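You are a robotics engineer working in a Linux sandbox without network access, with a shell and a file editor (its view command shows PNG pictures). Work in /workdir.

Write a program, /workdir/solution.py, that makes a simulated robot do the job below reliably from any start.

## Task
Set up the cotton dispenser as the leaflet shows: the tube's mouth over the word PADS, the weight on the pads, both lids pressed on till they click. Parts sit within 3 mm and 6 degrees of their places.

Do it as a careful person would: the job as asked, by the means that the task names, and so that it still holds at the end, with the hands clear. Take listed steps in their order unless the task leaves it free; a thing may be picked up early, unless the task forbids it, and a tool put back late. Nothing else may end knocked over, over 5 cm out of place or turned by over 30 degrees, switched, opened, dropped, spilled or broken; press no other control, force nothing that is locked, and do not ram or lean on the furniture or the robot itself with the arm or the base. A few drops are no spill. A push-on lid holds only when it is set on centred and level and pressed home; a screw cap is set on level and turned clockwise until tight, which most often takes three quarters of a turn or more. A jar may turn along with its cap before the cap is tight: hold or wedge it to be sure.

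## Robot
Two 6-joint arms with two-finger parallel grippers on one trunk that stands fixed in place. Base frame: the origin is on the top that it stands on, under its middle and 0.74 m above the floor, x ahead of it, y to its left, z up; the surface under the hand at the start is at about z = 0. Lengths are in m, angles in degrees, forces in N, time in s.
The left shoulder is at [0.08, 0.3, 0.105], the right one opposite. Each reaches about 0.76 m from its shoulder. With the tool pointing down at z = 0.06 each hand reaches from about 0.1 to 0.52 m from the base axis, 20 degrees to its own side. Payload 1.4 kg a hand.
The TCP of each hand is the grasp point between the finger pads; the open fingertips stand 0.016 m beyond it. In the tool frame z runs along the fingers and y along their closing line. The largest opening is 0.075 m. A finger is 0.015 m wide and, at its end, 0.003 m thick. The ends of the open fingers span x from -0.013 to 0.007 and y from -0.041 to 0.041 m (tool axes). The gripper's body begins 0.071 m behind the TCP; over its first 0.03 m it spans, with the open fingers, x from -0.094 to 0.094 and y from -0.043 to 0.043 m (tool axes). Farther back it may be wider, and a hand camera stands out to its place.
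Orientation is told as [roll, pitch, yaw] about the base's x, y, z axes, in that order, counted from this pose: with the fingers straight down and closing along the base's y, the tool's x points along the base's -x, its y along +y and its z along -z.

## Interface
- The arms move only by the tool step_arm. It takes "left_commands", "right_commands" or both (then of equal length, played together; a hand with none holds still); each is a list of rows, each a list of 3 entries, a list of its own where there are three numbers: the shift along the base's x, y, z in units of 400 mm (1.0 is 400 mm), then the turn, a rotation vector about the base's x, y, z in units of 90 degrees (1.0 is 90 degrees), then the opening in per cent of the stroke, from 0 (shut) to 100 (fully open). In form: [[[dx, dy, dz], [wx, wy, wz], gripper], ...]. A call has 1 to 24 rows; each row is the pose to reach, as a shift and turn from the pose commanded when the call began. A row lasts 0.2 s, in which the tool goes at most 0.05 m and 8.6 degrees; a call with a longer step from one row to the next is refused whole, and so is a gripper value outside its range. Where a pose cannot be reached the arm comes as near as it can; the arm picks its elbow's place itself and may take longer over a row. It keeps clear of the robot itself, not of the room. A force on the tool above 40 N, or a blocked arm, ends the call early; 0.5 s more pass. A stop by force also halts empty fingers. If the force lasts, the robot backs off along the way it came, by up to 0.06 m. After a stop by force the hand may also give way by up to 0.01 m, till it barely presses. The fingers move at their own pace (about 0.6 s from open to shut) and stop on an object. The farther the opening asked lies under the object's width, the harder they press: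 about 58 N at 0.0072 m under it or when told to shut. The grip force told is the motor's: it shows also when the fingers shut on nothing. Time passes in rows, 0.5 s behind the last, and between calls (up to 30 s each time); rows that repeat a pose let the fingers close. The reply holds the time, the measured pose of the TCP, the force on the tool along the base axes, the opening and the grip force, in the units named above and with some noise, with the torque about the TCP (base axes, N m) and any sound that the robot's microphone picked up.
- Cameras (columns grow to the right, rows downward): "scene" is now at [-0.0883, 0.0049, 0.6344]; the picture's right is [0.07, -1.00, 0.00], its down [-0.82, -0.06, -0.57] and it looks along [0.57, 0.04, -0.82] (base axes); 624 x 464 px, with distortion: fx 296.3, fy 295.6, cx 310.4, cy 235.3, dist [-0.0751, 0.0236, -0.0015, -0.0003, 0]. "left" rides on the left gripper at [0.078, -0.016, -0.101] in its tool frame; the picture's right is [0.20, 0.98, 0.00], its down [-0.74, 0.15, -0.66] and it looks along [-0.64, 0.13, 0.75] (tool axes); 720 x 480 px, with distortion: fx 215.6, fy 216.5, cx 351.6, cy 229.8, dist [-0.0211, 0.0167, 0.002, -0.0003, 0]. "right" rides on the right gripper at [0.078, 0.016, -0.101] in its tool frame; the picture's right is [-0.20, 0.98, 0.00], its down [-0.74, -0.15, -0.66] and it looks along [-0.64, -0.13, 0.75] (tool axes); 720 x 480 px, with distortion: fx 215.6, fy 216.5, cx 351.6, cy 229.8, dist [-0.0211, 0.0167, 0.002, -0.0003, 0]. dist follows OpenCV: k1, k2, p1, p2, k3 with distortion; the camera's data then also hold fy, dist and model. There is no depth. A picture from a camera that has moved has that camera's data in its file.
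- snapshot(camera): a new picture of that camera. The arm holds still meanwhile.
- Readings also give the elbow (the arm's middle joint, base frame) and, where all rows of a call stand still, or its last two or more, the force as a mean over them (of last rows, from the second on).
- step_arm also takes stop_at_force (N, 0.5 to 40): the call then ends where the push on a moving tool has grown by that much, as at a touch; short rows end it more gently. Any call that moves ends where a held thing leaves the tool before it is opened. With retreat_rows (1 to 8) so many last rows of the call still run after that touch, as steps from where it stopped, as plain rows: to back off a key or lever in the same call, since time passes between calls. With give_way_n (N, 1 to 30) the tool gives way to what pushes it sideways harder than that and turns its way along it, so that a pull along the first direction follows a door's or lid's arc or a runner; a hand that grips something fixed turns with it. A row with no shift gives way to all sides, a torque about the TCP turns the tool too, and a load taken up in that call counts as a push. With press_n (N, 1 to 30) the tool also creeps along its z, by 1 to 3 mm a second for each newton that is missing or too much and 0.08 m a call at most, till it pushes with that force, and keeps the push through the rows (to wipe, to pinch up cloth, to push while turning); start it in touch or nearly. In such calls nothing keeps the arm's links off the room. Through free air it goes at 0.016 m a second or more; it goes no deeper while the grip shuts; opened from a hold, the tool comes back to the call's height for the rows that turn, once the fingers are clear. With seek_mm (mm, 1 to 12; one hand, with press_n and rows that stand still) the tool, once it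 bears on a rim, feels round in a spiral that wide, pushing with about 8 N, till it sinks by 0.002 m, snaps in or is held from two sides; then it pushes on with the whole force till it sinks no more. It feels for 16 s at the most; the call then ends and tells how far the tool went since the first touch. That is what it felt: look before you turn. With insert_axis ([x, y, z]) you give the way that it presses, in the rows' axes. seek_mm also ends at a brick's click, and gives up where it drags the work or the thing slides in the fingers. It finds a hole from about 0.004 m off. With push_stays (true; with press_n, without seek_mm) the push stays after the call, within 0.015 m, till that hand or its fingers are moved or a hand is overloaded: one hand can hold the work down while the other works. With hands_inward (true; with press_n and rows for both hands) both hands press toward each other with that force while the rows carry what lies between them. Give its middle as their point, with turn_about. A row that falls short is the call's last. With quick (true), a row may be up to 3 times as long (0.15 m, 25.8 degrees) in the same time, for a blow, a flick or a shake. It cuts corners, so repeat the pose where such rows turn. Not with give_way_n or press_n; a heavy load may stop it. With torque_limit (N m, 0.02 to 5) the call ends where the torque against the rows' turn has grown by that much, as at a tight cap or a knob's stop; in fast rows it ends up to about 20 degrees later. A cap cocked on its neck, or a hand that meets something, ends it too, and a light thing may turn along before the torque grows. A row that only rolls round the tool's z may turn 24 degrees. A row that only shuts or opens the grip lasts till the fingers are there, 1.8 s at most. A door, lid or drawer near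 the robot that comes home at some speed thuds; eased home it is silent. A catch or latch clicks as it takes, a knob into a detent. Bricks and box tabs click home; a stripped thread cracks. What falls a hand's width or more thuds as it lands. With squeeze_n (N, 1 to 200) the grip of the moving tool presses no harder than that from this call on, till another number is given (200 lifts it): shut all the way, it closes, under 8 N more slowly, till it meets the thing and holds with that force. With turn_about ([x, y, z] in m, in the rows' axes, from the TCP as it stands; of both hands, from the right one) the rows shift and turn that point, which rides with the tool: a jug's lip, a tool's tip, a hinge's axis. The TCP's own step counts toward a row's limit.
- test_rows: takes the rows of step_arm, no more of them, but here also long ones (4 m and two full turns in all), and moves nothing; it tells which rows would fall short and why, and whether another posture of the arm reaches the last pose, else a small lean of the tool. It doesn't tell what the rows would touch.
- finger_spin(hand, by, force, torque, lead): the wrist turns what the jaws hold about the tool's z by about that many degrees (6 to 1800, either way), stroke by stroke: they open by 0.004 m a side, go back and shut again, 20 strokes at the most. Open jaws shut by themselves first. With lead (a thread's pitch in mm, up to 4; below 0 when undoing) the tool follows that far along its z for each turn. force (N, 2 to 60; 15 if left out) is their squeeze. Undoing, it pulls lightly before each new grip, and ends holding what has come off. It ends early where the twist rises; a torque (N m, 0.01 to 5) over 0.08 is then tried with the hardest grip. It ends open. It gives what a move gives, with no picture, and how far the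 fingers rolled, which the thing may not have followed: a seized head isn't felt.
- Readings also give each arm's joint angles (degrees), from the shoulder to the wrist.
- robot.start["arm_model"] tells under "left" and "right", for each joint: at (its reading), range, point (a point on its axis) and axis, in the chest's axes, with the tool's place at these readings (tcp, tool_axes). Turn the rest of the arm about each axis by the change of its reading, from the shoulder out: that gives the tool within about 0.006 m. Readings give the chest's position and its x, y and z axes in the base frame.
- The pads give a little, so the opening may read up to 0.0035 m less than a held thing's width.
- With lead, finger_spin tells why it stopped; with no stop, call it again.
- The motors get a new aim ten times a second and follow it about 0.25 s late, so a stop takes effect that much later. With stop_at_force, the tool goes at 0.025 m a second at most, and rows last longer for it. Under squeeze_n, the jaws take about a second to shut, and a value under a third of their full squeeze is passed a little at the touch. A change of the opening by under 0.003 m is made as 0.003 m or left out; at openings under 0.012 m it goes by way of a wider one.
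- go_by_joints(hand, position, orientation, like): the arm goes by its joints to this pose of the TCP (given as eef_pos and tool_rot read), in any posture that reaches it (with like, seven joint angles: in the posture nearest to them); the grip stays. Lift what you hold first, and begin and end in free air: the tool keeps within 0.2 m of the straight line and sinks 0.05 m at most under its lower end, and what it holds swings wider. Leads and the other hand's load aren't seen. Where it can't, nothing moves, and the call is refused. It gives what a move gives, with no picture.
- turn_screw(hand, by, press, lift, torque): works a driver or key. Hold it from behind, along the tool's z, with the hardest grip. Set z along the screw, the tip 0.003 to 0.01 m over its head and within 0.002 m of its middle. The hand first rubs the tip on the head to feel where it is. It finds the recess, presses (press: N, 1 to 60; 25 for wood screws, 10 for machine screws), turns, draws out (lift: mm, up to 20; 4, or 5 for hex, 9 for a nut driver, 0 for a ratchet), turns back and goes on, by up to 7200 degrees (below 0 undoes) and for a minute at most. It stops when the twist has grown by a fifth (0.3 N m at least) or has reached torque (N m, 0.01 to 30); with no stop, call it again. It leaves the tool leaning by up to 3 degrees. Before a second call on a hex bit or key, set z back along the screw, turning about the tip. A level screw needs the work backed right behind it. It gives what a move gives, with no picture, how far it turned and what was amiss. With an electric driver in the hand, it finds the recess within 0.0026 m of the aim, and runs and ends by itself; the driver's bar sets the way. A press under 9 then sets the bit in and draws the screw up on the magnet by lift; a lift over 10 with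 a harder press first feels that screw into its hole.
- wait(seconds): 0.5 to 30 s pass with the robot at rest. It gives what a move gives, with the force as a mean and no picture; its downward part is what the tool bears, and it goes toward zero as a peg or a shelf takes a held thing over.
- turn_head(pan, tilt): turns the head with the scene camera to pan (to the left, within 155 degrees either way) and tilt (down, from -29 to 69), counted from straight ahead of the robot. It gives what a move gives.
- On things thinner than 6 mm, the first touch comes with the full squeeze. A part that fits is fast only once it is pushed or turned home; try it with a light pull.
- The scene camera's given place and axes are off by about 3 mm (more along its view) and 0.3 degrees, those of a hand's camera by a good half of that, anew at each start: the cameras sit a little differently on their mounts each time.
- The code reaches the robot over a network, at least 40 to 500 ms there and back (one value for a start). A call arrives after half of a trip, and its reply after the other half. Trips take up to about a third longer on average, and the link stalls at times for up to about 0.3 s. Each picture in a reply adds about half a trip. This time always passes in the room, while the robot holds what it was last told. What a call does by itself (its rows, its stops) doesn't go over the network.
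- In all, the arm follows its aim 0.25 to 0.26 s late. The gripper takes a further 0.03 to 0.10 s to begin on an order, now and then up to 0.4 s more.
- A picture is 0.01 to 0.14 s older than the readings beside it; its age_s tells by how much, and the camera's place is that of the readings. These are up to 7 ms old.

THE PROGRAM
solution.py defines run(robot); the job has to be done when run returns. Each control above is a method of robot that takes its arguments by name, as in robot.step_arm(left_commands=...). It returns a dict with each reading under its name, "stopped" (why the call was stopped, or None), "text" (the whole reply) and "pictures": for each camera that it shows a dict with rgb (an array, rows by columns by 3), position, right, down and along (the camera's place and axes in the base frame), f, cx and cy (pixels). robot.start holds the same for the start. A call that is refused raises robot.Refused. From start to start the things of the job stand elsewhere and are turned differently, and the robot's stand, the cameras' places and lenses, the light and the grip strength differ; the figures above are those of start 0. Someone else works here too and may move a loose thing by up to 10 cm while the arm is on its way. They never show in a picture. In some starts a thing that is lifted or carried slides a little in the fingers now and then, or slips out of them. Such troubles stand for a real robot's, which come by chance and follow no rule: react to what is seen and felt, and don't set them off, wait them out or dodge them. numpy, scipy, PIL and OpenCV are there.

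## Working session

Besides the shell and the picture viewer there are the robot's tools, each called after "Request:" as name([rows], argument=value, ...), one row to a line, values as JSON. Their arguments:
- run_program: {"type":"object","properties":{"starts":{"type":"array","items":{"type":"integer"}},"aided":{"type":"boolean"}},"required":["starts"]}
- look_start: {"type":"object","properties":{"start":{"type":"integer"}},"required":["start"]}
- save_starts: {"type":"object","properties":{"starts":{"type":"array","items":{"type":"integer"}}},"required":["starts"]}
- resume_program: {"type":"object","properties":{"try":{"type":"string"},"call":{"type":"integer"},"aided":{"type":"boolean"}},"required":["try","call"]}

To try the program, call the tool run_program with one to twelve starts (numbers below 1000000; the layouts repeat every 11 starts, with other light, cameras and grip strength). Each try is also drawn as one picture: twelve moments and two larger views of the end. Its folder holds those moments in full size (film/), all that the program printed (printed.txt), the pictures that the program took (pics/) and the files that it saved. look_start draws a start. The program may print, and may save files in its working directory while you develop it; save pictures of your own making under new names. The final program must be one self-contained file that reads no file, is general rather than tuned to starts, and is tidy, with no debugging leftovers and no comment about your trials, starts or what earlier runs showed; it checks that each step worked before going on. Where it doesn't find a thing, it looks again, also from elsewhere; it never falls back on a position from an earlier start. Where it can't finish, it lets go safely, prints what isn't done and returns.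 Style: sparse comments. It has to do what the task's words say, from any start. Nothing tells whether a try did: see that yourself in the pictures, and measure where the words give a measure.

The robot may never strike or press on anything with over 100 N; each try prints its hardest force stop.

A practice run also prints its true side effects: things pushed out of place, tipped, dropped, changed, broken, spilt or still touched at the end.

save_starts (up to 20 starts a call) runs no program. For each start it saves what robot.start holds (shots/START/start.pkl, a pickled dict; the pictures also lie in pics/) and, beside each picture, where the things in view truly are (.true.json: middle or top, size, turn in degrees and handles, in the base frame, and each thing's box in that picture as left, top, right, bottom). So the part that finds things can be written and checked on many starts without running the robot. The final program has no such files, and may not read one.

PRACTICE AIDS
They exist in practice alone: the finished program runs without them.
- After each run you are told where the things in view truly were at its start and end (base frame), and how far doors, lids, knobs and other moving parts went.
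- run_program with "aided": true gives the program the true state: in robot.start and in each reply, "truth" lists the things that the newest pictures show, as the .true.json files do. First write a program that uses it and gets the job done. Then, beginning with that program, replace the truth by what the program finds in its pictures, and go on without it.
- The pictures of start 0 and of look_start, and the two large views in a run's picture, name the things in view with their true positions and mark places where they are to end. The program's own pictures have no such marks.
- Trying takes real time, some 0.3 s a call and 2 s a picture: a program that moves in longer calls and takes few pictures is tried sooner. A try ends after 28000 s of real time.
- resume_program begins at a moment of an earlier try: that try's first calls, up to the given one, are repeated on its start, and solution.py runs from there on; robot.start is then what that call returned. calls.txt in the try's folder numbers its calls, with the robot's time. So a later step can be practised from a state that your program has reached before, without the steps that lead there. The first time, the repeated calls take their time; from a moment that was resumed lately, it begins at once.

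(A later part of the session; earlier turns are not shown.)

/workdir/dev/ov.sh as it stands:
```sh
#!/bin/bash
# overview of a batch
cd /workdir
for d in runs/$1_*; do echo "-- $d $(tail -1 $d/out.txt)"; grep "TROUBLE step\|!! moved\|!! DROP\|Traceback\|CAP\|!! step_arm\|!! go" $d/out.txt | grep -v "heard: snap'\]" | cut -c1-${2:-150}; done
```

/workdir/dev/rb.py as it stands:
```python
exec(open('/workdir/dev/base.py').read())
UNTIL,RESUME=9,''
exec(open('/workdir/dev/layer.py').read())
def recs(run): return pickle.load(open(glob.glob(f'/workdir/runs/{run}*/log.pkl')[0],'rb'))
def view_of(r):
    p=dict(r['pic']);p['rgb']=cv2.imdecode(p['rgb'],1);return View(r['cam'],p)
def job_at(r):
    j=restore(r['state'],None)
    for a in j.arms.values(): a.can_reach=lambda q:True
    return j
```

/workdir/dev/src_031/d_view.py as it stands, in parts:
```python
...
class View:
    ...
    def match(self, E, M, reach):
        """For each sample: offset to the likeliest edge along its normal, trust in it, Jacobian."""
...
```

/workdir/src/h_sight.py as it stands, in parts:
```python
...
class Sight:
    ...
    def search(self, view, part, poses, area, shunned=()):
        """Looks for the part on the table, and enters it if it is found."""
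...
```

Request:
run_program(starts=[55,56,57,58,59,60,61,62,63,64,65,66], aided=true)

```text
start 55: the program ran to its end; ended at 610 s after 357 calls; force stops 0; side effects: none; picture: runs/032_start55/film.png
truly, at the start (base frame, m): dispenser block middle [0.355, 0.114, 0.014], turned -121.0 degrees; pad tube middle [0.324, 0.285, 0.059], turned -24.0 degrees; cotton pad stack middle [0.234, 0.347, 0.033], turned -112.0 degrees; steel weight middle [0.168, 0.183, 0.012], turned -74.0 degrees; square bud jar middle [0.499, -0.148, 0.044], turned -88.0 degrees; cotton bud sheaf middle [0.426, -0.297, 0.037], turned -82.0 degrees; toner bottle middle [0.511, -0.257, 0.053], turned -64.0 degrees; round bamboo lid middle [0.158, 0.347, 0.014], turned -84.0 degrees; square bamboo lid middle [0.207, -0.197, 0.014], turned -89.0 degrees; wipe drawer middle [0.445, -0.372, 0.015], turned -89.0 degrees; wipe drawer middle [0.29, -0.37, 0.015], turned -92.0 degrees; wipe drawer middle [0.285, -0.46, 0.015], turned -88.0 degrees; dispenser leaflet middle [0.595, 0.116, 0.133], turned -93.0 degrees; green unit frame middle [0.388, -0.555, 0.059], turned -90.0 degrees; drawer unit leaflet middle [0.599, -0.645, 0.133], turned -90.0 degrees
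truly, at the end (base frame, m): dispenser block middle [0.355, 0.114, 0.014], turned -121.0 degrees; pad tube middle [0.386, 0.167, 0.073], turned -121.0 degrees; cotton pad stack middle [0.386, 0.168, 0.065], turned -167.0 degrees; steel weight middle [0.385, 0.167, 0.109], turned -75.0 degrees; square bud jar middle [0.351, 0.109, 0.058], turned -31.0 degrees; cotton bud sheaf middle [0.351, 0.109, 0.056], turned -29.0 degrees; toner bottle middle [0.321, 0.057, 0.067], turned -123.0 degrees; round bamboo lid middle [0.386, 0.167, 0.139], turned 170.0 degrees; square bamboo lid middle [0.351, 0.109, 0.109], turned -31.0 degrees
Setback: the jar is not where it was.

start 56: the program ran to its end; ended at 501 s after 302 calls; force stops 0; side effects: none; picture: runs/032_start56/film.png
truly, at the start (base frame, m): dispenser block middle [0.371, 0.115, 0.014], turned -105.0 degrees; pad tube middle [0.374, 0.288, 0.059], turned -59.0 degrees; cotton pad stack middle [0.482, 0.385, 0.033], turned -92.0 degrees; steel weight middle [0.252, 0.285, 0.012], turned -95.0 degrees; square bud jar middle [0.465, -0.215, 0.044], turned -93.0 degrees; cotton bud sheaf middle [0.341, -0.254, 0.037], turned -84.0 degrees; toner bottle middle [0.519, -0.291, 0.053], turned -71.0 degrees; round bamboo lid middle [0.244, 0.366, 0.014], turned -123.0 degrees; square bamboo lid middle [0.211, -0.216, 0.014], turned -116.0 degrees; wipe drawer middle [0.445, -0.372, 0.015], turned -89.0 degrees; wipe drawer middle [0.29, -0.37, 0.015], turned -92.0 degrees; wipe drawer middle [0.285, -0.46, 0.015], turned -88.0 degrees; green unit frame middle [0.388, -0.555, 0.059], turned -90.0 degrees; dispenser leaflet middle [0.58, 0.046, 0.133], turned -93.0 degrees; drawer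 unit leaflet middle [0.599, -0.645, 0.133], turned -90.0 degrees
truly, at the end (base frame, m): dispenser block middle [0.371, 0.115, 0.014], turned -105.0 degrees; pad tube middle [0.386, 0.175, 0.073], turned -105.0 degrees; cotton pad stack middle [0.385, 0.175, 0.065], turned -123.0 degrees; steel weight middle [0.385, 0.176, 0.109], turned -124.0 degrees; square bud jar middle [0.37, 0.109, 0.058], turned -14.0 degrees; cotton bud sheaf middle [0.369, 0.11, 0.056], turned -37.0 degrees; toner bottle middle [0.355, 0.051, 0.067], turned -106.0 degrees; round bamboo lid middle [0.386, 0.175, 0.139], turned -174.0 degrees; square bamboo lid middle [0.37, 0.109, 0.109], turned -14.0 degrees

start 57: the program ran to its end; ended at 611 s after 299 calls; force stops 0; side effects: none; picture: runs/032_start57/film.png
truly, at the start (base frame, m): dispenser block middle [0.321, 0.108, 0.014], turned -58.0 degrees; pad tube middle [0.283, 0.283, 0.059], turned -20.0 degrees; cotton pad stack middle [0.27, 0.399, 0.033], turned -83.0 degrees; steel weight middle [0.18, 0.232, 0.012], turned -78.0 degrees; square bud jar middle [0.403, -0.173, 0.044], turned -67.0 degrees; cotton bud sheaf middle [0.342, -0.294, 0.037], turned -120.0 degrees; toner bottle middle [0.454, -0.24, 0.053], turned -91.0 degrees; round bamboo lid middle [0.182, 0.365, 0.014], turned -102.0 degrees; square bamboo lid middle [0.172, -0.106, 0.014], turned -106.0 degrees; wipe drawer middle [0.445, -0.372, 0.015], turned -89.0 degrees; wipe drawer middle [0.29, -0.37, 0.015], turned -92.0 degrees; wipe drawer middle [0.285, -0.46, 0.015], turned -88.0 degrees; green unit frame middle [0.388, -0.555, 0.059], turned -90.0 degrees; dispenser leaflet middle [0.582, 0.02, 0.133], turned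 -90.0 degrees; drawer unit leaflet middle [0.599, -0.645, 0.133], turned -90.0 degrees
truly, at the end (base frame, m): dispenser block middle [0.321, 0.108, 0.014], turned -58.0 degrees; pad tube middle [0.288, 0.161, 0.073], turned -58.0 degrees; cotton pad stack middle [0.287, 0.161, 0.065], turned -119.0 degrees; steel weight middle [0.288, 0.161, 0.109], turned -106.0 degrees; square bud jar middle [0.324, 0.103, 0.058], turned 33.0 degrees; cotton bud sheaf middle [0.324, 0.104, 0.056], turned -27.0 degrees; toner bottle middle [0.356, 0.052, 0.067], turned -59.0 degrees; round bamboo lid middle [0.288, 0.161, 0.139], turned 170.0 degrees; square bamboo lid middle [0.324, 0.103, 0.109], turned 33.0 degrees

start 58: the program ran to its end; ended at 584 s after 331 calls; force stops 0; side effects: none; picture: runs/032_start58/film.png
truly, at the start (base frame, m): dispenser block middle [0.342, 0.216, 0.014], turned -88.0 degrees; pad tube middle [0.39, 0.401, 0.059], turned -28.0 degrees; cotton pad stack middle [0.475, 0.393, 0.033], turned -104.0 degrees; steel weight middle [0.186, 0.322, 0.012], turned -54.0 degrees; square bud jar middle [0.358, -0.143, 0.044], turned -87.0 degrees; cotton bud sheaf middle [0.236, -0.147, 0.037], turned -112.0 degrees; toner bottle middle [0.483, -0.199, 0.053], turned -84.0 degrees; square bamboo lid middle [0.25, 0.011, 0.014], turned -84.0 degrees; wipe drawer middle [0.445, -0.272, 0.015], turned -89.0 degrees; wipe drawer middle [0.29, -0.27, 0.015], turned -92.0 degrees; wipe drawer middle [0.285, -0.36, 0.015], turned -88.0 degrees; green unit frame middle [0.388, -0.455, 0.059], turned -90.0 degrees; dispenser leaflet middle [0.548, 0.113, 0.133], turned -85.0 degrees; drawer unit leaflet middle [0.599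, -0.545, 0.133], turned -90.0 degrees
truly, at the end (base frame, m): dispenser block middle [0.342, 0.216, 0.014], turned -88.0 degrees; pad tube middle [0.34, 0.278, 0.073], turned -88.0 degrees; cotton pad stack middle [0.341, 0.278, 0.065], turned -64.0 degrees; steel weight middle [0.34, 0.277, 0.109], turned -104.0 degrees; square bud jar middle [0.342, 0.211, 0.058], turned -87.0 degrees; cotton bud sheaf middle [0.341, 0.211, 0.056], turned -63.0 degrees; toner bottle middle [0.344, 0.15, 0.067], turned -89.0 degrees; round bamboo lid middle [0.34, 0.278, 0.139], turned -158.0 degrees; square bamboo lid middle [0.342, 0.211, 0.109], turned 2.0 degrees

start 59: the program ran to its end; ended at 733 s after 329 calls; force stops 0; side effects: none; picture: runs/032_start59/film.png
truly, at the start (base frame, m): dispenser block middle [0.376, 0.125, 0.014], turned -66.0 degrees; pad tube middle [0.397, 0.295, 0.059], turned -47.0 degrees; cotton pad stack middle [0.335, 0.408, 0.033], turned -104.0 degrees; steel weight middle [0.178, 0.172, 0.012], turned -69.0 degrees; square bud jar middle [0.392, -0.145, 0.044], turned -131.0 degrees; cotton bud sheaf middle [0.263, -0.163, 0.037], turned -111.0 degrees; toner bottle middle [0.442, -0.278, 0.053], turned -95.0 degrees; round bamboo lid middle [0.252, 0.294, 0.014], turned -105.0 degrees; square bamboo lid middle [0.161, -0.125, 0.014], turned -91.0 degrees; wipe drawer middle [0.445, -0.372, 0.015], turned -89.0 degrees; wipe drawer middle [0.29, -0.37, 0.015], turned -92.0 degrees; wipe drawer middle [0.285, -0.46, 0.015], turned -88.0 degrees; dispenser leaflet middle [0.587, 0.097, 0.133], turned -91.0 degrees; green unit frame middle [0.388, -0.555, 0.059], turned -90.0 degrees; drawer unit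 leaflet middle [0.599, -0.645, 0.133], turned -90.0 degrees
truly, at the end (base frame, m): dispenser block middle [0.376, 0.125, 0.014], turned -66.0 degrees; pad tube middle [0.35, 0.181, 0.073], turned -66.0 degrees; cotton pad stack middle [0.351, 0.181, 0.065], turned 160.0 degrees; steel weight middle [0.35, 0.182, 0.109], turned -59.0 degrees; square bud jar middle [0.378, 0.12, 0.058], turned -66.0 degrees; cotton bud sheaf middle [0.378, 0.119, 0.056], turned -62.0 degrees; toner bottle middle [0.403, 0.065, 0.067], turned -68.0 degrees; round bamboo lid middle [0.35, 0.181, 0.139], turned -141.0 degrees; square bamboo lid middle [0.378, 0.12, 0.109], turned 25.0 degrees

start 60: the program ran to its end; ended at 557 s after 321 calls; force stops 0; side effects: none; picture: runs/032_start60/film.png
truly, at the start (base frame, m): dispenser block middle [0.335, 0.129, 0.014], turned -97.0 degrees; pad tube middle [0.359, 0.29, 0.059], turned -52.0 degrees; cotton pad stack middle [0.271, 0.336, 0.033], turned -90.0 degrees; steel weight middle [0.164, 0.279, 0.012], turned -51.0 degrees; square bud jar middle [0.344, -0.148, 0.044], turned -88.0 degrees; cotton bud sheaf middle [0.357, -0.246, 0.037], turned -96.0 degrees; toner bottle middle [0.441, -0.25, 0.053], turned -62.0 degrees; square bamboo lid middle [0.142, -0.063, 0.014], turned -90.0 degrees; wipe drawer middle [0.395, -0.372, 0.015], turned -89.0 degrees; wipe drawer middle [0.24, -0.37, 0.015], turned -92.0 degrees; wipe drawer middle [0.235, -0.46, 0.015], turned -88.0 degrees; green unit frame middle [0.338, -0.555, 0.059], turned -90.0 degrees; dispenser leaflet middle [0.529, 0.033, 0.133], turned -93.0 degrees; drawer unit leaflet middle [0.549, -0.645, 0.133], turned -90.0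 degrees
truly, at the end (base frame, m): dispenser block middle [0.335, 0.129, 0.014], turned -97.0 degrees; pad tube middle [0.342, 0.19, 0.073], turned -97.0 degrees; cotton pad stack middle [0.343, 0.19, 0.065], turned -127.0 degrees; steel weight middle [0.341, 0.19, 0.109], turned -118.0 degrees; square bud jar middle [0.334, 0.123, 0.058], turned -6.0 degrees; cotton bud sheaf middle [0.334, 0.122, 0.056], turned -41.0 degrees; toner bottle middle [0.327, 0.063, 0.067], turned -98.0 degrees; round bamboo lid middle [0.342, 0.19, 0.139], turned -168.0 degrees; square bamboo lid middle [0.334, 0.123, 0.109], turned -6.0 degrees

start 61: the program ran to its end; ended at 590 s after 339 calls; force stops 0; side effects: none; picture: runs/032_start61/film.png
truly, at the start (base frame, m): dispenser block middle [0.386, 0.102, 0.014], turned -98.0 degrees; pad tube middle [0.376, 0.277, 0.059], turned -47.0 degrees; cotton pad stack middle [0.339, 0.415, 0.033], turned -74.0 degrees; steel weight middle [0.177, 0.238, 0.012], turned -91.0 degrees; square bud jar middle [0.385, -0.144, 0.044], turned -80.0 degrees; cotton bud sheaf middle [0.416, -0.295, 0.037], turned -59.0 degrees; toner bottle middle [0.505, -0.193, 0.053], turned -54.0 degrees; round bamboo lid middle [0.232, 0.362, 0.014], turned -112.0 degrees; square bamboo lid middle [0.28, -0.154, 0.014], turned -54.0 degrees; wipe drawer middle [0.445, -0.372, 0.015], turned -89.0 degrees; wipe drawer middle [0.29, -0.37, 0.015], turned -92.0 degrees; wipe drawer middle [0.285, -0.46, 0.015], turned -88.0 degrees; green unit frame middle [0.388, -0.555, 0.059], turned -90.0 degrees; dispenser leaflet middle [0.581, 0.127, 0.133], turned -91.0 degrees; drawer unit leaflet middle [0.599, -0.645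, 0.133], turned -90.0 degrees
truly, at the end (base frame, m): dispenser block middle [0.386, 0.102, 0.014], turned -98.0 degrees; pad tube middle [0.395, 0.163, 0.073], turned -98.0 degrees; cotton pad stack middle [0.394, 0.163, 0.065], turned -177.0 degrees; steel weight middle [0.393, 0.164, 0.109], turned -122.0 degrees; square bud jar middle [0.385, 0.096, 0.058], turned -8.0 degrees; cotton bud sheaf middle [0.385, 0.096, 0.056], turned 3.0 degrees; toner bottle middle [0.376, 0.036, 0.067], turned -100.0 degrees; round bamboo lid middle [0.395, 0.163, 0.139], turned 180.0 degrees; square bamboo lid middle [0.385, 0.096, 0.109], turned -8.0 degrees

start 62: the program ran to its end; ended at 709 s after 419 calls; force stops 0; side effects: none; picture: runs/032_start62/film.png
truly, at the start (base frame, m): dispenser block middle [0.26, 0.273, 0.014], turned -98.0 degrees; pad tube middle [0.423, 0.445, 0.059], turned -75.0 degrees; cotton pad stack middle [0.443, 0.526, 0.033], turned -89.0 degrees; steel weight middle [0.136, 0.383, 0.012], turned -62.0 degrees; square bud jar middle [0.377, 0.034, 0.044], turned -82.0 degrees; cotton bud sheaf middle [0.157, -0.078, 0.037], turned -119.0 degrees; toner bottle middle [0.365, -0.134, 0.053], turned -108.0 degrees; round bamboo lid middle [0.231, 0.459, 0.014], turned -114.0 degrees; square bamboo lid middle [0.12, 0.003, 0.014], turned -80.0 degrees; wipe drawer middle [0.395, -0.222, 0.015], turned -89.0 degrees; green unit frame middle [0.338, -0.405, 0.059], turned -90.0 degrees; wipe drawer middle [0.235, -0.31, 0.015], turned -88.0 degrees; wipe drawer middle [0.24, -0.22, 0.015], turned -92.0 degrees; drawer unit leaflet middle [0.549, -0.495, 0.133], turned -90.0 degrees
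truly, at the end (base frame, m): dispenser block middle [0.26, 0.273, 0.014], turned -98.0 degrees; pad tube middle [0.269, 0.335, 0.073], turned -100.0 degrees; cotton pad stack middle [0.269, 0.335, 0.065], turned -111.0 degrees; steel weight middle [0.27, 0.335, 0.109], turned -138.0 degrees; square bud jar middle [0.26, 0.267, 0.058], turned -7.0 degrees; cotton bud sheaf middle [0.259, 0.268, 0.056], turned -7.0 degrees; toner bottle middle [0.252, 0.208, 0.067], turned -98.0 degrees; round bamboo lid middle [0.269, 0.335, 0.139], turned -146.0 degrees; square bamboo lid middle [0.26, 0.267, 0.109], turned -7.0 degrees

start 63: the program ran to its end; ended at 604 s after 357 calls; force stops 0; side effects: none; picture: runs/032_start63/film.png
truly, at the start (base frame, m): dispenser block middle [0.297, 0.122, 0.014], turned -59.0 degrees; pad tube middle [0.36, 0.294, 0.059], turned -78.0 degrees; cotton pad stack middle [0.325, 0.404, 0.033], turned -63.0 degrees; steel weight middle [0.256, 0.283, 0.012], turned -93.0 degrees; square bud jar middle [0.472, -0.101, 0.044], turned -97.0 degrees; cotton bud sheaf middle [0.314, -0.282, 0.037], turned -113.0 degrees; toner bottle middle [0.454, -0.233, 0.053], turned -85.0 degrees; round bamboo lid middle [0.166, 0.307, 0.014], turned -82.0 degrees; square bamboo lid middle [0.333, -0.173, 0.014], turned -52.0 degrees; wipe drawer middle [0.445, -0.372, 0.015], turned -89.0 degrees; wipe drawer middle [0.29, -0.37, 0.015], turned -92.0 degrees; dispenser leaflet middle [0.556, 0.182, 0.133], turned -89.0 degrees; wipe drawer middle [0.285, -0.46, 0.015], turned -88.0 degrees; green unit frame middle [0.388, -0.555, 0.059], turned -90.0 degrees; drawer unit leaflet middle [0.599, -0.645, 0.133],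 turned -90.0 degrees
truly, at the end (base frame, m): dispenser block middle [0.297, 0.122, 0.014], turned -59.0 degrees; pad tube middle [0.265, 0.176, 0.073], turned -59.0 degrees; cotton pad stack middle [0.265, 0.175, 0.065], turned -99.0 degrees; steel weight middle [0.264, 0.176, 0.109], turned -131.0 degrees; square bud jar middle [0.3, 0.118, 0.058], turned 32.0 degrees; cotton bud sheaf middle [0.3, 0.117, 0.056], turned -28.0 degrees; toner bottle middle [0.33, 0.065, 0.067], turned -60.0 degrees; round bamboo lid middle [0.265, 0.176, 0.139], turned -157.0 degrees; square bamboo lid middle [0.3, 0.118, 0.109], turned -58.0 degrees

start 64: the program ran to its end; ended at 567 s after 335 calls; force stops 0; side effects: none; picture: runs/032_start64/film.png
truly, at the start (base frame, m): dispenser block middle [0.39, 0.106, 0.014], turned -81.0 degrees; pad tube middle [0.458, 0.313, 0.059], turned -52.0 degrees; cotton pad stack middle [0.269, 0.415, 0.033], turned -114.0 degrees; steel weight middle [0.206, 0.197, 0.012], turned -128.0 degrees; square bud jar middle [0.424, -0.131, 0.044], turned -115.0 degrees; cotton bud sheaf middle [0.198, -0.226, 0.037], turned -75.0 degrees; toner bottle middle [0.448, -0.254, 0.053], turned -84.0 degrees; round bamboo lid middle [0.162, 0.31, 0.014], turned -76.0 degrees; square bamboo lid middle [0.255, -0.121, 0.014], turned -101.0 degrees; wipe drawer middle [0.445, -0.372, 0.015], turned -89.0 degrees; wipe drawer middle [0.29, -0.37, 0.015], turned -92.0 degrees; wipe drawer middle [0.285, -0.46, 0.015], turned -88.0 degrees; green unit frame middle [0.388, -0.555, 0.059], turned -90.0 degrees; dispenser leaflet middle [0.594, 0.025, 0.133], turned -88.0 degrees; drawer unit leaflet middle [0.599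, -0.645, 0.133], turned -90.0 degrees
truly, at the end (base frame, m): dispenser block middle [0.39, 0.106, 0.014], turned -81.0 degrees; pad tube middle [0.38, 0.166, 0.073], turned -82.0 degrees; cotton pad stack middle [0.381, 0.166, 0.065], turned 134.0 degrees; steel weight middle [0.38, 0.166, 0.109], turned -134.0 degrees; square bud jar middle [0.391, 0.1, 0.058], turned -80.0 degrees; cotton bud sheaf middle [0.39, 0.098, 0.056], turned 0.0 degrees; toner bottle middle [0.4, 0.04, 0.067], turned -82.0 degrees; round bamboo lid middle [0.38, 0.166, 0.139], turned -164.0 degrees; square bamboo lid middle [0.391, 0.1, 0.109], turned 10.0 degrees

start 65: the program ran to its end; ended at 680 s after 385 calls; force stops 0; side effects: none; picture: runs/032_start65/film.png
truly, at the start (base frame, m): dispenser block middle [0.282, 0.125, 0.014], turned -93.0 degrees; pad tube middle [0.407, 0.309, 0.059], turned -85.0 degrees; cotton pad stack middle [0.415, 0.411, 0.033], turned -81.0 degrees; steel weight middle [0.205, 0.303, 0.012], turned -117.0 degrees; square bud jar middle [0.344, -0.14, 0.044], turned -95.0 degrees; cotton bud sheaf middle [0.145, -0.234, 0.037], turned -104.0 degrees; toner bottle middle [0.359, -0.217, 0.053], turned -65.0 degrees; round bamboo lid middle [0.217, 0.417, 0.014], turned -52.0 degrees; square bamboo lid middle [0.199, -0.135, 0.014], turned -54.0 degrees; wipe drawer middle [0.395, -0.322, 0.015], turned -89.0 degrees; wipe drawer middle [0.24, -0.32, 0.015], turned -92.0 degrees; wipe drawer middle [0.235, -0.41, 0.015], turned -88.0 degrees; green unit frame middle [0.338, -0.505, 0.059], turned -90.0 degrees; dispenser leaflet middle [0.525, 0.03, 0.133], turned -97.0 degrees; drawer unit leaflet middle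 [0.549, -0.595, 0.133], turned -90.0 degrees
truly, at the end (base frame, m): dispenser block middle [0.282, 0.125, 0.014], turned -93.0 degrees; pad tube middle [0.285, 0.188, 0.073], turned -93.0 degrees; cotton pad stack middle [0.285, 0.188, 0.065], turned -130.0 degrees; steel weight middle [0.286, 0.188, 0.109], turned -180.0 degrees; square bud jar middle [0.281, 0.12, 0.058], turned -3.0 degrees; cotton bud sheaf middle [0.282, 0.12, 0.056], turned -36.0 degrees; toner bottle middle [0.279, 0.059, 0.067], turned -93.0 degrees; round bamboo lid middle [0.285, 0.188, 0.139], turned -138.0 degrees; square bamboo lid middle [0.281, 0.12, 0.109], turned -3.0 degrees
Setback: the bud sheaf does not show between the fingers.
Setback: the bud sheaf does not show between the fingers.
Setback: the bud sheaf does not show between the fingers.
Setback: the right arm was stopped (stopped in row 5 (right hand): the held thing left the tool; the commanded pose is now the measured one).

start 66: the program ran to its end; ended at 742 s after 364 calls; force stops 0; side effects: none; picture: runs/032_start66/film.png
truly, at the start (base frame, m): dispenser block middle [0.355, 0.114, 0.014], turned -121.0 degrees; pad tube middle [0.324, 0.285, 0.059], turned -24.0 degrees; cotton pad stack middle [0.234, 0.347, 0.033], turned -112.0 degrees; steel weight middle [0.168, 0.183, 0.012], turned -74.0 degrees; square bud jar middle [0.499, -0.148, 0.044], turned -88.0 degrees; cotton bud sheaf middle [0.426, -0.297, 0.037], turned -82.0 degrees; toner bottle middle [0.511, -0.257, 0.053], turned -64.0 degrees; round bamboo lid middle [0.158, 0.347, 0.014], turned -84.0 degrees; square bamboo lid middle [0.207, -0.197, 0.014], turned -89.0 degrees; wipe drawer middle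 [0.445, -0.372, 0.015], turned -89.0 degrees; wipe drawer middle [0.29, -0.37, 0.015], turned -92.0 degrees; wipe drawer middle [0.285, -0.46, 0.015], turned -88.0 degrees; dispenser leaflet middle [0.595, 0.116, 0.133], turned -93.0 degrees; green unit frame middle [0.388, -0.555, 0.059], turned -90.0 degrees; drawer unit leaflet middle [0.599, -0.645, 0.133], turned -90.0 degrees
truly, at the end (base frame, m): dispenser block middle [0.355, 0.114, 0.014], turned -121.0 degrees; pad tube middle [0.386, 0.167, 0.073], turned -121.0 degrees; cotton pad stack middle [0.385, 0.168, 0.065], turned -166.0 degrees; steel weight middle [0.387, 0.165, 0.109], turned -75.0 degrees; square bud jar middle [0.351, 0.109, 0.058], turned -31.0 degrees; cotton bud sheaf middle [0.351, 0.108, 0.056], turned -31.0 degrees; toner bottle middle [0.32, 0.057, 0.067], turned -122.0 degrees; round bamboo lid middle [0.386, 0.167, 0.139], turned 170.0 degrees; square bamboo lid middle [0.351, 0.109, 0.109], turned -31.0 degrees
```

```bash
cd /workdir; dev/ov.sh 032; grep -n "bud sheaf" runs/032_start65/out.txt | grep -v "None d \[" | cut -c1-170 | head -50
```

```text
-- runs/032_start55 [357 610] END real 1093s
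[175 314] !! moved jar [0.499, -0.148, 0.044] [0.559, -0.193, 0.044] tilt 0 yaw -88.0 -87.0
[176 314] TROUBLE step the jar is not where it was
-- runs/032_start56 [302 501] END real 931s
-- runs/032_start57 [299 611] END real 1018s
-- runs/032_start58 [331 584] END real 1083s
-- runs/032_start59 [329 733] END real 1203s
-- runs/032_start60 [321 557] END real 1011s
-- runs/032_start61 [339 590] END real 1040s
-- runs/032_start62 [419 709] END real 1244s
-- runs/032_start63 [357 604] END real 1068s
-- runs/032_start64 [335 567] END real 1014s
-- runs/032_start65 [385 680] END real 1203s
[217 388] TROUBLE step the bud sheaf does not show between the fingers
[235 422] TROUBLE step the bud sheaf does not show between the fingers
[252 456] TROUBLE step the bud sheaf does not show between the fingers
[376 667] !! step_arm ['stopped in row 5 (right hand): the held thing left the tool; the commanded pose is now the measured one']
[376 667] TROUBLE step the right arm was stopped (stopped in row 5 (right hand): the held thing left the tool; the commanded pose is now the measured 
-- runs/032_start66 [364 741] END real 1210s
22:[3 9]     obs scene bud sheaf True q0.61 s0 n49 d [ 2.2 -2.3  0.5 -0.1 -0.   0. ] err [-1.8 -3.3 -0.5] -0.0
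23:[3 9]   search scene bud sheaf True 4.4s err [-1.8 -3.3 -0.5] -0.0
46:[6 44]     obs left bud sheaf True q0.72 s2 n54 q0.72 s1 n54 d [ 4.1 -0.3 -3.4  0.4 -0.2  0.6] err [-3.  -4.4 -0.5] 0.0
57:[9 47]     obs left bud sheaf True q0.72 s1 n53 q0.73 s0 n53 d [ 0.6  0.2 -0.7  0.1  0.   0.1] err [-2.5 -5.3 -0.6] -0.0
69:[14 57]     obs right bud sheaf None  d [0. 0. 0. 0. 0. 0.] err [-2.3 -5.2 -0.6] 0.0
80:[17 62]     obs right bud sheaf None  d [0. 0. 0. 0. 0. 0.] err [-2.2 -5.  -0.6] -0.0
91:[20 64]     obs right bud sheaf None  d [0. 0. 0. 0. 0. 0.] err [-1.8 -4.1 -0.6] 0.0
100:[23 70]     obs scene bud sheaf True q0.63 s1 n49 q0.63 s0 n49 d [-0.2  0.1  0.1 -0.  -0.   0. ] err [-2.  -4.1 -0.6] 0.0
112:[26 82]     obs left bud sheaf True q0.72 s10 n45 q0.74 s7 n45 d [-3.4 -7.  11.4 -1.4  0.1  0.1] err [-2.  -4.5 -0.6] -0.0
127:[31 96]     obs right bud sheaf None  d [0. 0. 0. 0. 0. 0.] err [-2.1 -4.6 -0.6] 0.0
139:[36 106]     obs left bud sheaf None  d [0. 0. 0. 0. 0. 0.] err [-2.  -4.3 -0.6] -0.0
150:[39 110]     obs left bud sheaf None  d [0. 0. 0. 0. 0. 0.] err [-2.  -4.4 -0.6] -0.0
160:[40 110]     obs scene bud sheaf True q0.63 s1 n49 q0.65 s0 n49 d [-0.2 -0.   0.1 -0.  -0.   0. ] err [-2.  -4.4 -0.6] -0.0
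210:[66 147]     obs scene bud sheaf True q0.60 s0 n49 q0.61 s0 n49 d [-0.1  0.   0.1 -0.  -0.   0. ] err [-2.  -4.5 -0.6] 0.0
259:[90 184]     obs scene bud sheaf True q0.61 s1 n49 q0.62 s0 n49 d [-0.1  0.   0.1 -0.  -0.   0. ] err [-1.9 -4.7 -0.6] -0.0
330:[129 244]     obs scene bud sheaf True q0.62 s0 n49 q0.63 s0 n49 d [-0. -0.  0. -0. -0.  0.] err [-2.  -4.9 -0.6] 0.0
400:[170 309]     obs scene bud sheaf True q0.62 s0 n49 q0.63 s0 n49 d [-0.1  0.   0.1 -0.   0.   0. ] err [-1.9 -5.  -0.7] 0.0
455:[210 377] == step bud sheaf real 747s
458:[211 377]     obs scene bud sheaf True q0.64 s0 n49 q0.64 s0 n49 d [-0.  0.  0. -0.  0.  0.] err [-2.  -5.1 -0.7] 0.0
460:[211 377] == pick bud sheaf real 752s
464:[215 386]     obs right bud sheaf None q0.38 s2 n48 q0.39 s2 n48 d [0. 0. 0. 0. 0. 0.] err [-2.  -5.2 -0.7] 0.0
467:[217 388]     obs right bud sheaf None q0.44 s4 n50 q0.44 s3 n50 d [0. 0. 0. 0. 0. 0.] err [-2.  -5.2 -0.7] 0.0
468:[217 388] TROUBLE pick the bud sheaf does not show between the fingers
469:[217 388] TROUBLE step the bud sheaf does not show between the fingers
473:[222 398] == step bud sheaf real 777s
476:[223 398]     obs scene bud sheaf True q0.65 s0 n49 q0.66 s0 n49 d [-0.  0.  0. -0.  0.  0.] err [-2.  -5.1 -0.7] -0.0
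482:[228 406]     obs left bud sheaf True q0.68 s0 n50 q0.68 s0 n50 d [ 0.1  0.   0.2  0.   0.1 -0. ] err [-1.9 -5.2 -0.7] -0.0
484:[228 406] == pick bud sheaf real 791s
489:[233 419]     obs right bud sheaf None q0.39 s1 n48 q0.39 s1 n48 d [0. 0. 0. 0. 0. 0.] err [-1.7 -5.1 -0.7] -0.0
492:[235 422]     obs right bud sheaf None q0.36 s3 n50 q0.36 s4 n50 d [0. 0. 0. 0. 0. 0.] err [-1.7 -5.1 -0.7] -0.0
493:[235 422] TROUBLE pick the bud sheaf does not show between the fingers
494:[235 422] TROUBLE step the bud sheaf does not show between the fingers
498:[240 432] == step bud sheaf real 822s
501:[241 432]     obs scene bud sheaf True q0.64 s0 n49 q0.65 s0 n49 d [-0.  0.  0. -0. -0.  0.] err [-1.7 -5.  -0.7] -0.0
507:[245 439]     obs left bud sheaf True q0.72 s0 n50 q0.72 s0 n50 d [-0.  -0.   0.1  0.   0.   0. ] err [-1.6 -5.1 -0.7] -0.0
509:[245 439] == pick bud sheaf real 837s
514:[250 453]     obs right bud sheaf None q0.41 s2 n48 q0.41 s1 n48 d [0. 0. 0. 0. 0. 0.] err [-1.6 -5.  -0.7] 0.0
517:[252 456]     obs right bud sheaf None q0.43 s2 n49 q0.45 s2 n49 d [0. 0. 0. 0. 0. 0.] err [-1.6 -5.  -0.7] 0.0
518:[252 456] TROUBLE pick the bud sheaf does not show between the fingers
519:[252 456] TROUBLE step the bud sheaf does not show between the fingers
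523:[257 466] == step bud sheaf real 868s
526:[258 466]     obs scene bud sheaf True q0.63 s0 n49 q0.65 s0 n49 d [-0.  0.  0. -0.  0.  0.] err [-1.6 -5.  -0.7] -0.0
532:[262 473]     obs left bud sheaf True q0.67 s0 n50 q0.67 s0 n50 d [ 0.1  0.1 -0.1  0.   0.  -0. ] err [-1.5 -5.1 -0.7] -0.0
534:[262 473] == pick bud sheaf real 885s
539:[267 487]     obs right bud sheaf None q0.40 s3 n48 q0.42 s1 n48 d [0. 0. 0. 0. 0. 0.] err [-1.5 -5.1 -0.7] -0.0
542:[269 490]     obs right bud sheaf True q0.48 s4 n50 q0.49 s4 n50 d [-0.6  0.7  1.6 -0.2  0.2 -0.1] err [-1.6 -4.9 -0.7] 0.0
548:[273 498] == set_down bud sheaf real 917s
552:[276 502]     obs right bud sheaf True q0.55 s1 n45 q0.56 s1 n45 d [-0.8  0.1  0.4 -0.2  0.6 -0. ] err [-0.8 -2.2 -1.3] -0.0
560:[281 510]     obs scene bud sheaf True q0.58 s1 n35 q0.58 s0 n35 d [ 0.4 -1.1  0.  -0.  -0.   0. ] err [-1.1 -4.1 -0.5] 0.0
562:[281 510] == pick bud sheaf real 939s
```

```bash
cd /workdir && python dev/o6.py 420 4 032_65:215:bud 032_65:235:bud; cat > dev/qs.py <<'EOF'
# lowest fit qualities at picks and insertions, per part
import re,glob,sys,numpy as np
Q={}
for f in sorted(sum((glob.glob(f'runs/{r}*/out.txt') for r in sys.argv[1:]),[])):
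    mode=None
    for l in open(f):
        m=re.search(r'== (pick|insert|press|step|recover|set_down) (.*) real',l)
        if m: mode=m.groups()
        m=re.match(r'\[(\d+) \d+\]\s+obs (left|right) (.*?) (True|None|False) (q.*?) d ',l)
        if m and mode and mode[0] in('pick','insert','press') and (m[3]==mode[1] or mode[0]=='insert'):
            Q.setdefault((mode[0],m[3],m[3]==mode[1]),[]).append((max(map(float,re.findall(r'q(\d\.\d+)',m[5]))),f[5:-8].replace('start','')+':'+m[1]))
for k,v in sorted(Q.items()):
    v.sort();print(k,len(v),'median %.2f'%v[len(v)//2][0],' '.join('%.2f@%s'%x for x in v[:5]))
EOF
python dev/qs.py 030 032
```

```text
('insert', 'block', False) 992 median 0.72 0.40@030_43:268 0.40@032_65:300 0.41@032_60:219 0.42@030_49:315 0.42@032_65:306
('insert', 'bud sheaf', True) 132 median 0.71 0.33@030_43:268 0.33@032_65:306 0.37@032_61:258 0.44@032_63:288 0.44@032_65:303
('insert', 'jar', False) 238 median 0.54 0.14@030_43:297 0.22@032_65:335 0.26@032_66:308 0.26@032_66:311 0.28@030_40:263
('insert', 'jar', True) 150 median 0.54 0.23@030_41:251 0.24@030_41:235 0.24@030_41:248 0.24@030_42:400 0.25@032_61:222
('insert', 'pad stack', True) 119 median 0.64 0.35@030_50:96 0.38@032_66:96 0.40@030_50:93 0.40@032_56:82 0.42@032_60:79
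('insert', 'round lid', True) 117 median 0.75 0.51@030_43:161 0.52@030_43:163 0.52@032_66:168 0.54@030_43:159 0.55@032_66:172
('insert', 'square lid', True) 106 median 0.70 0.45@030_50:288 0.47@030_50:283 0.47@032_65:332 0.49@030_45:246 0.49@030_50:279
('insert', 'toner', True) 124 median 0.71 0.61@030_41:364 0.61@032_61:334 0.62@030_43:353 0.62@032_65:375 0.63@030_41:371
('insert', 'tube', False) 358 median 0.62 0.46@032_60:82 0.47@032_61:120 0.47@032_61:93 0.49@030_41:138 0.49@030_50:96
('insert', 'tube', True) 124 median 0.59 0.46@032_60:56 0.48@032_64:38 0.49@032_56:44 0.49@032_60:44 0.49@032_60:51
('insert', 'weight', True) 122 median 0.64 0.40@030_43:143 0.43@030_46:183 0.43@032_66:133 0.44@030_41:151 0.45@032_58:106
('pick', 'bud sheaf', True) 56 median 0.73 0.36@032_65:235 0.39@032_65:215 0.39@032_65:233 0.41@032_65:250 0.42@032_65:267
('pick', 'jar', True) 55 median 0.48 0.08@032_55:176 0.11@030_50:175 0.20@030_41:227 0.24@032_55:176 0.27@030_42:200
('pick', 'pad stack', True) 48 median 0.80 0.09@030_46:94 0.59@032_58:65 0.67@032_64:58 0.68@032_60:66 0.68@032_66:81
('pick', 'round lid', True) 62 median 0.79 0.01@030_49:201 0.64@032_60:139 0.69@030_43:151 0.69@032_66:159 0.70@032_64:128
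('pick', 'square lid', True) 46 median 0.71 0.51@032_64:247 0.52@032_60:251 0.56@032_65:313 0.57@030_50:272 0.59@030_45:231
('pick', 'toner', True) 46 median 0.67 0.55@032_65:355 0.58@030_41:334 0.60@030_47:271 0.60@030_48:276 0.60@032_56:266
('pick', 'tube', True) 46 median 0.71 0.53@030_41:59 0.56@030_50:34 0.58@030_48:45 0.58@030_50:32 0.58@032_63:52
('pick', 'weight', True) 52 median 0.79 0.61@032_60:108 0.62@030_43:113 0.62@032_60:89 0.63@030_43:115 0.63@032_60:110
('press', 'round lid', True) 23 median 0.79 0.64@032_66:179 0.66@032_60:166 0.69@030_50:161 0.72@030_43:173 0.72@032_64:151
('press', 'square lid', True) 23 median 0.76 0.53@032_60:277 0.55@032_59:280 0.59@030_48:260 0.66@032_57:250 0.67@032_56:250
```

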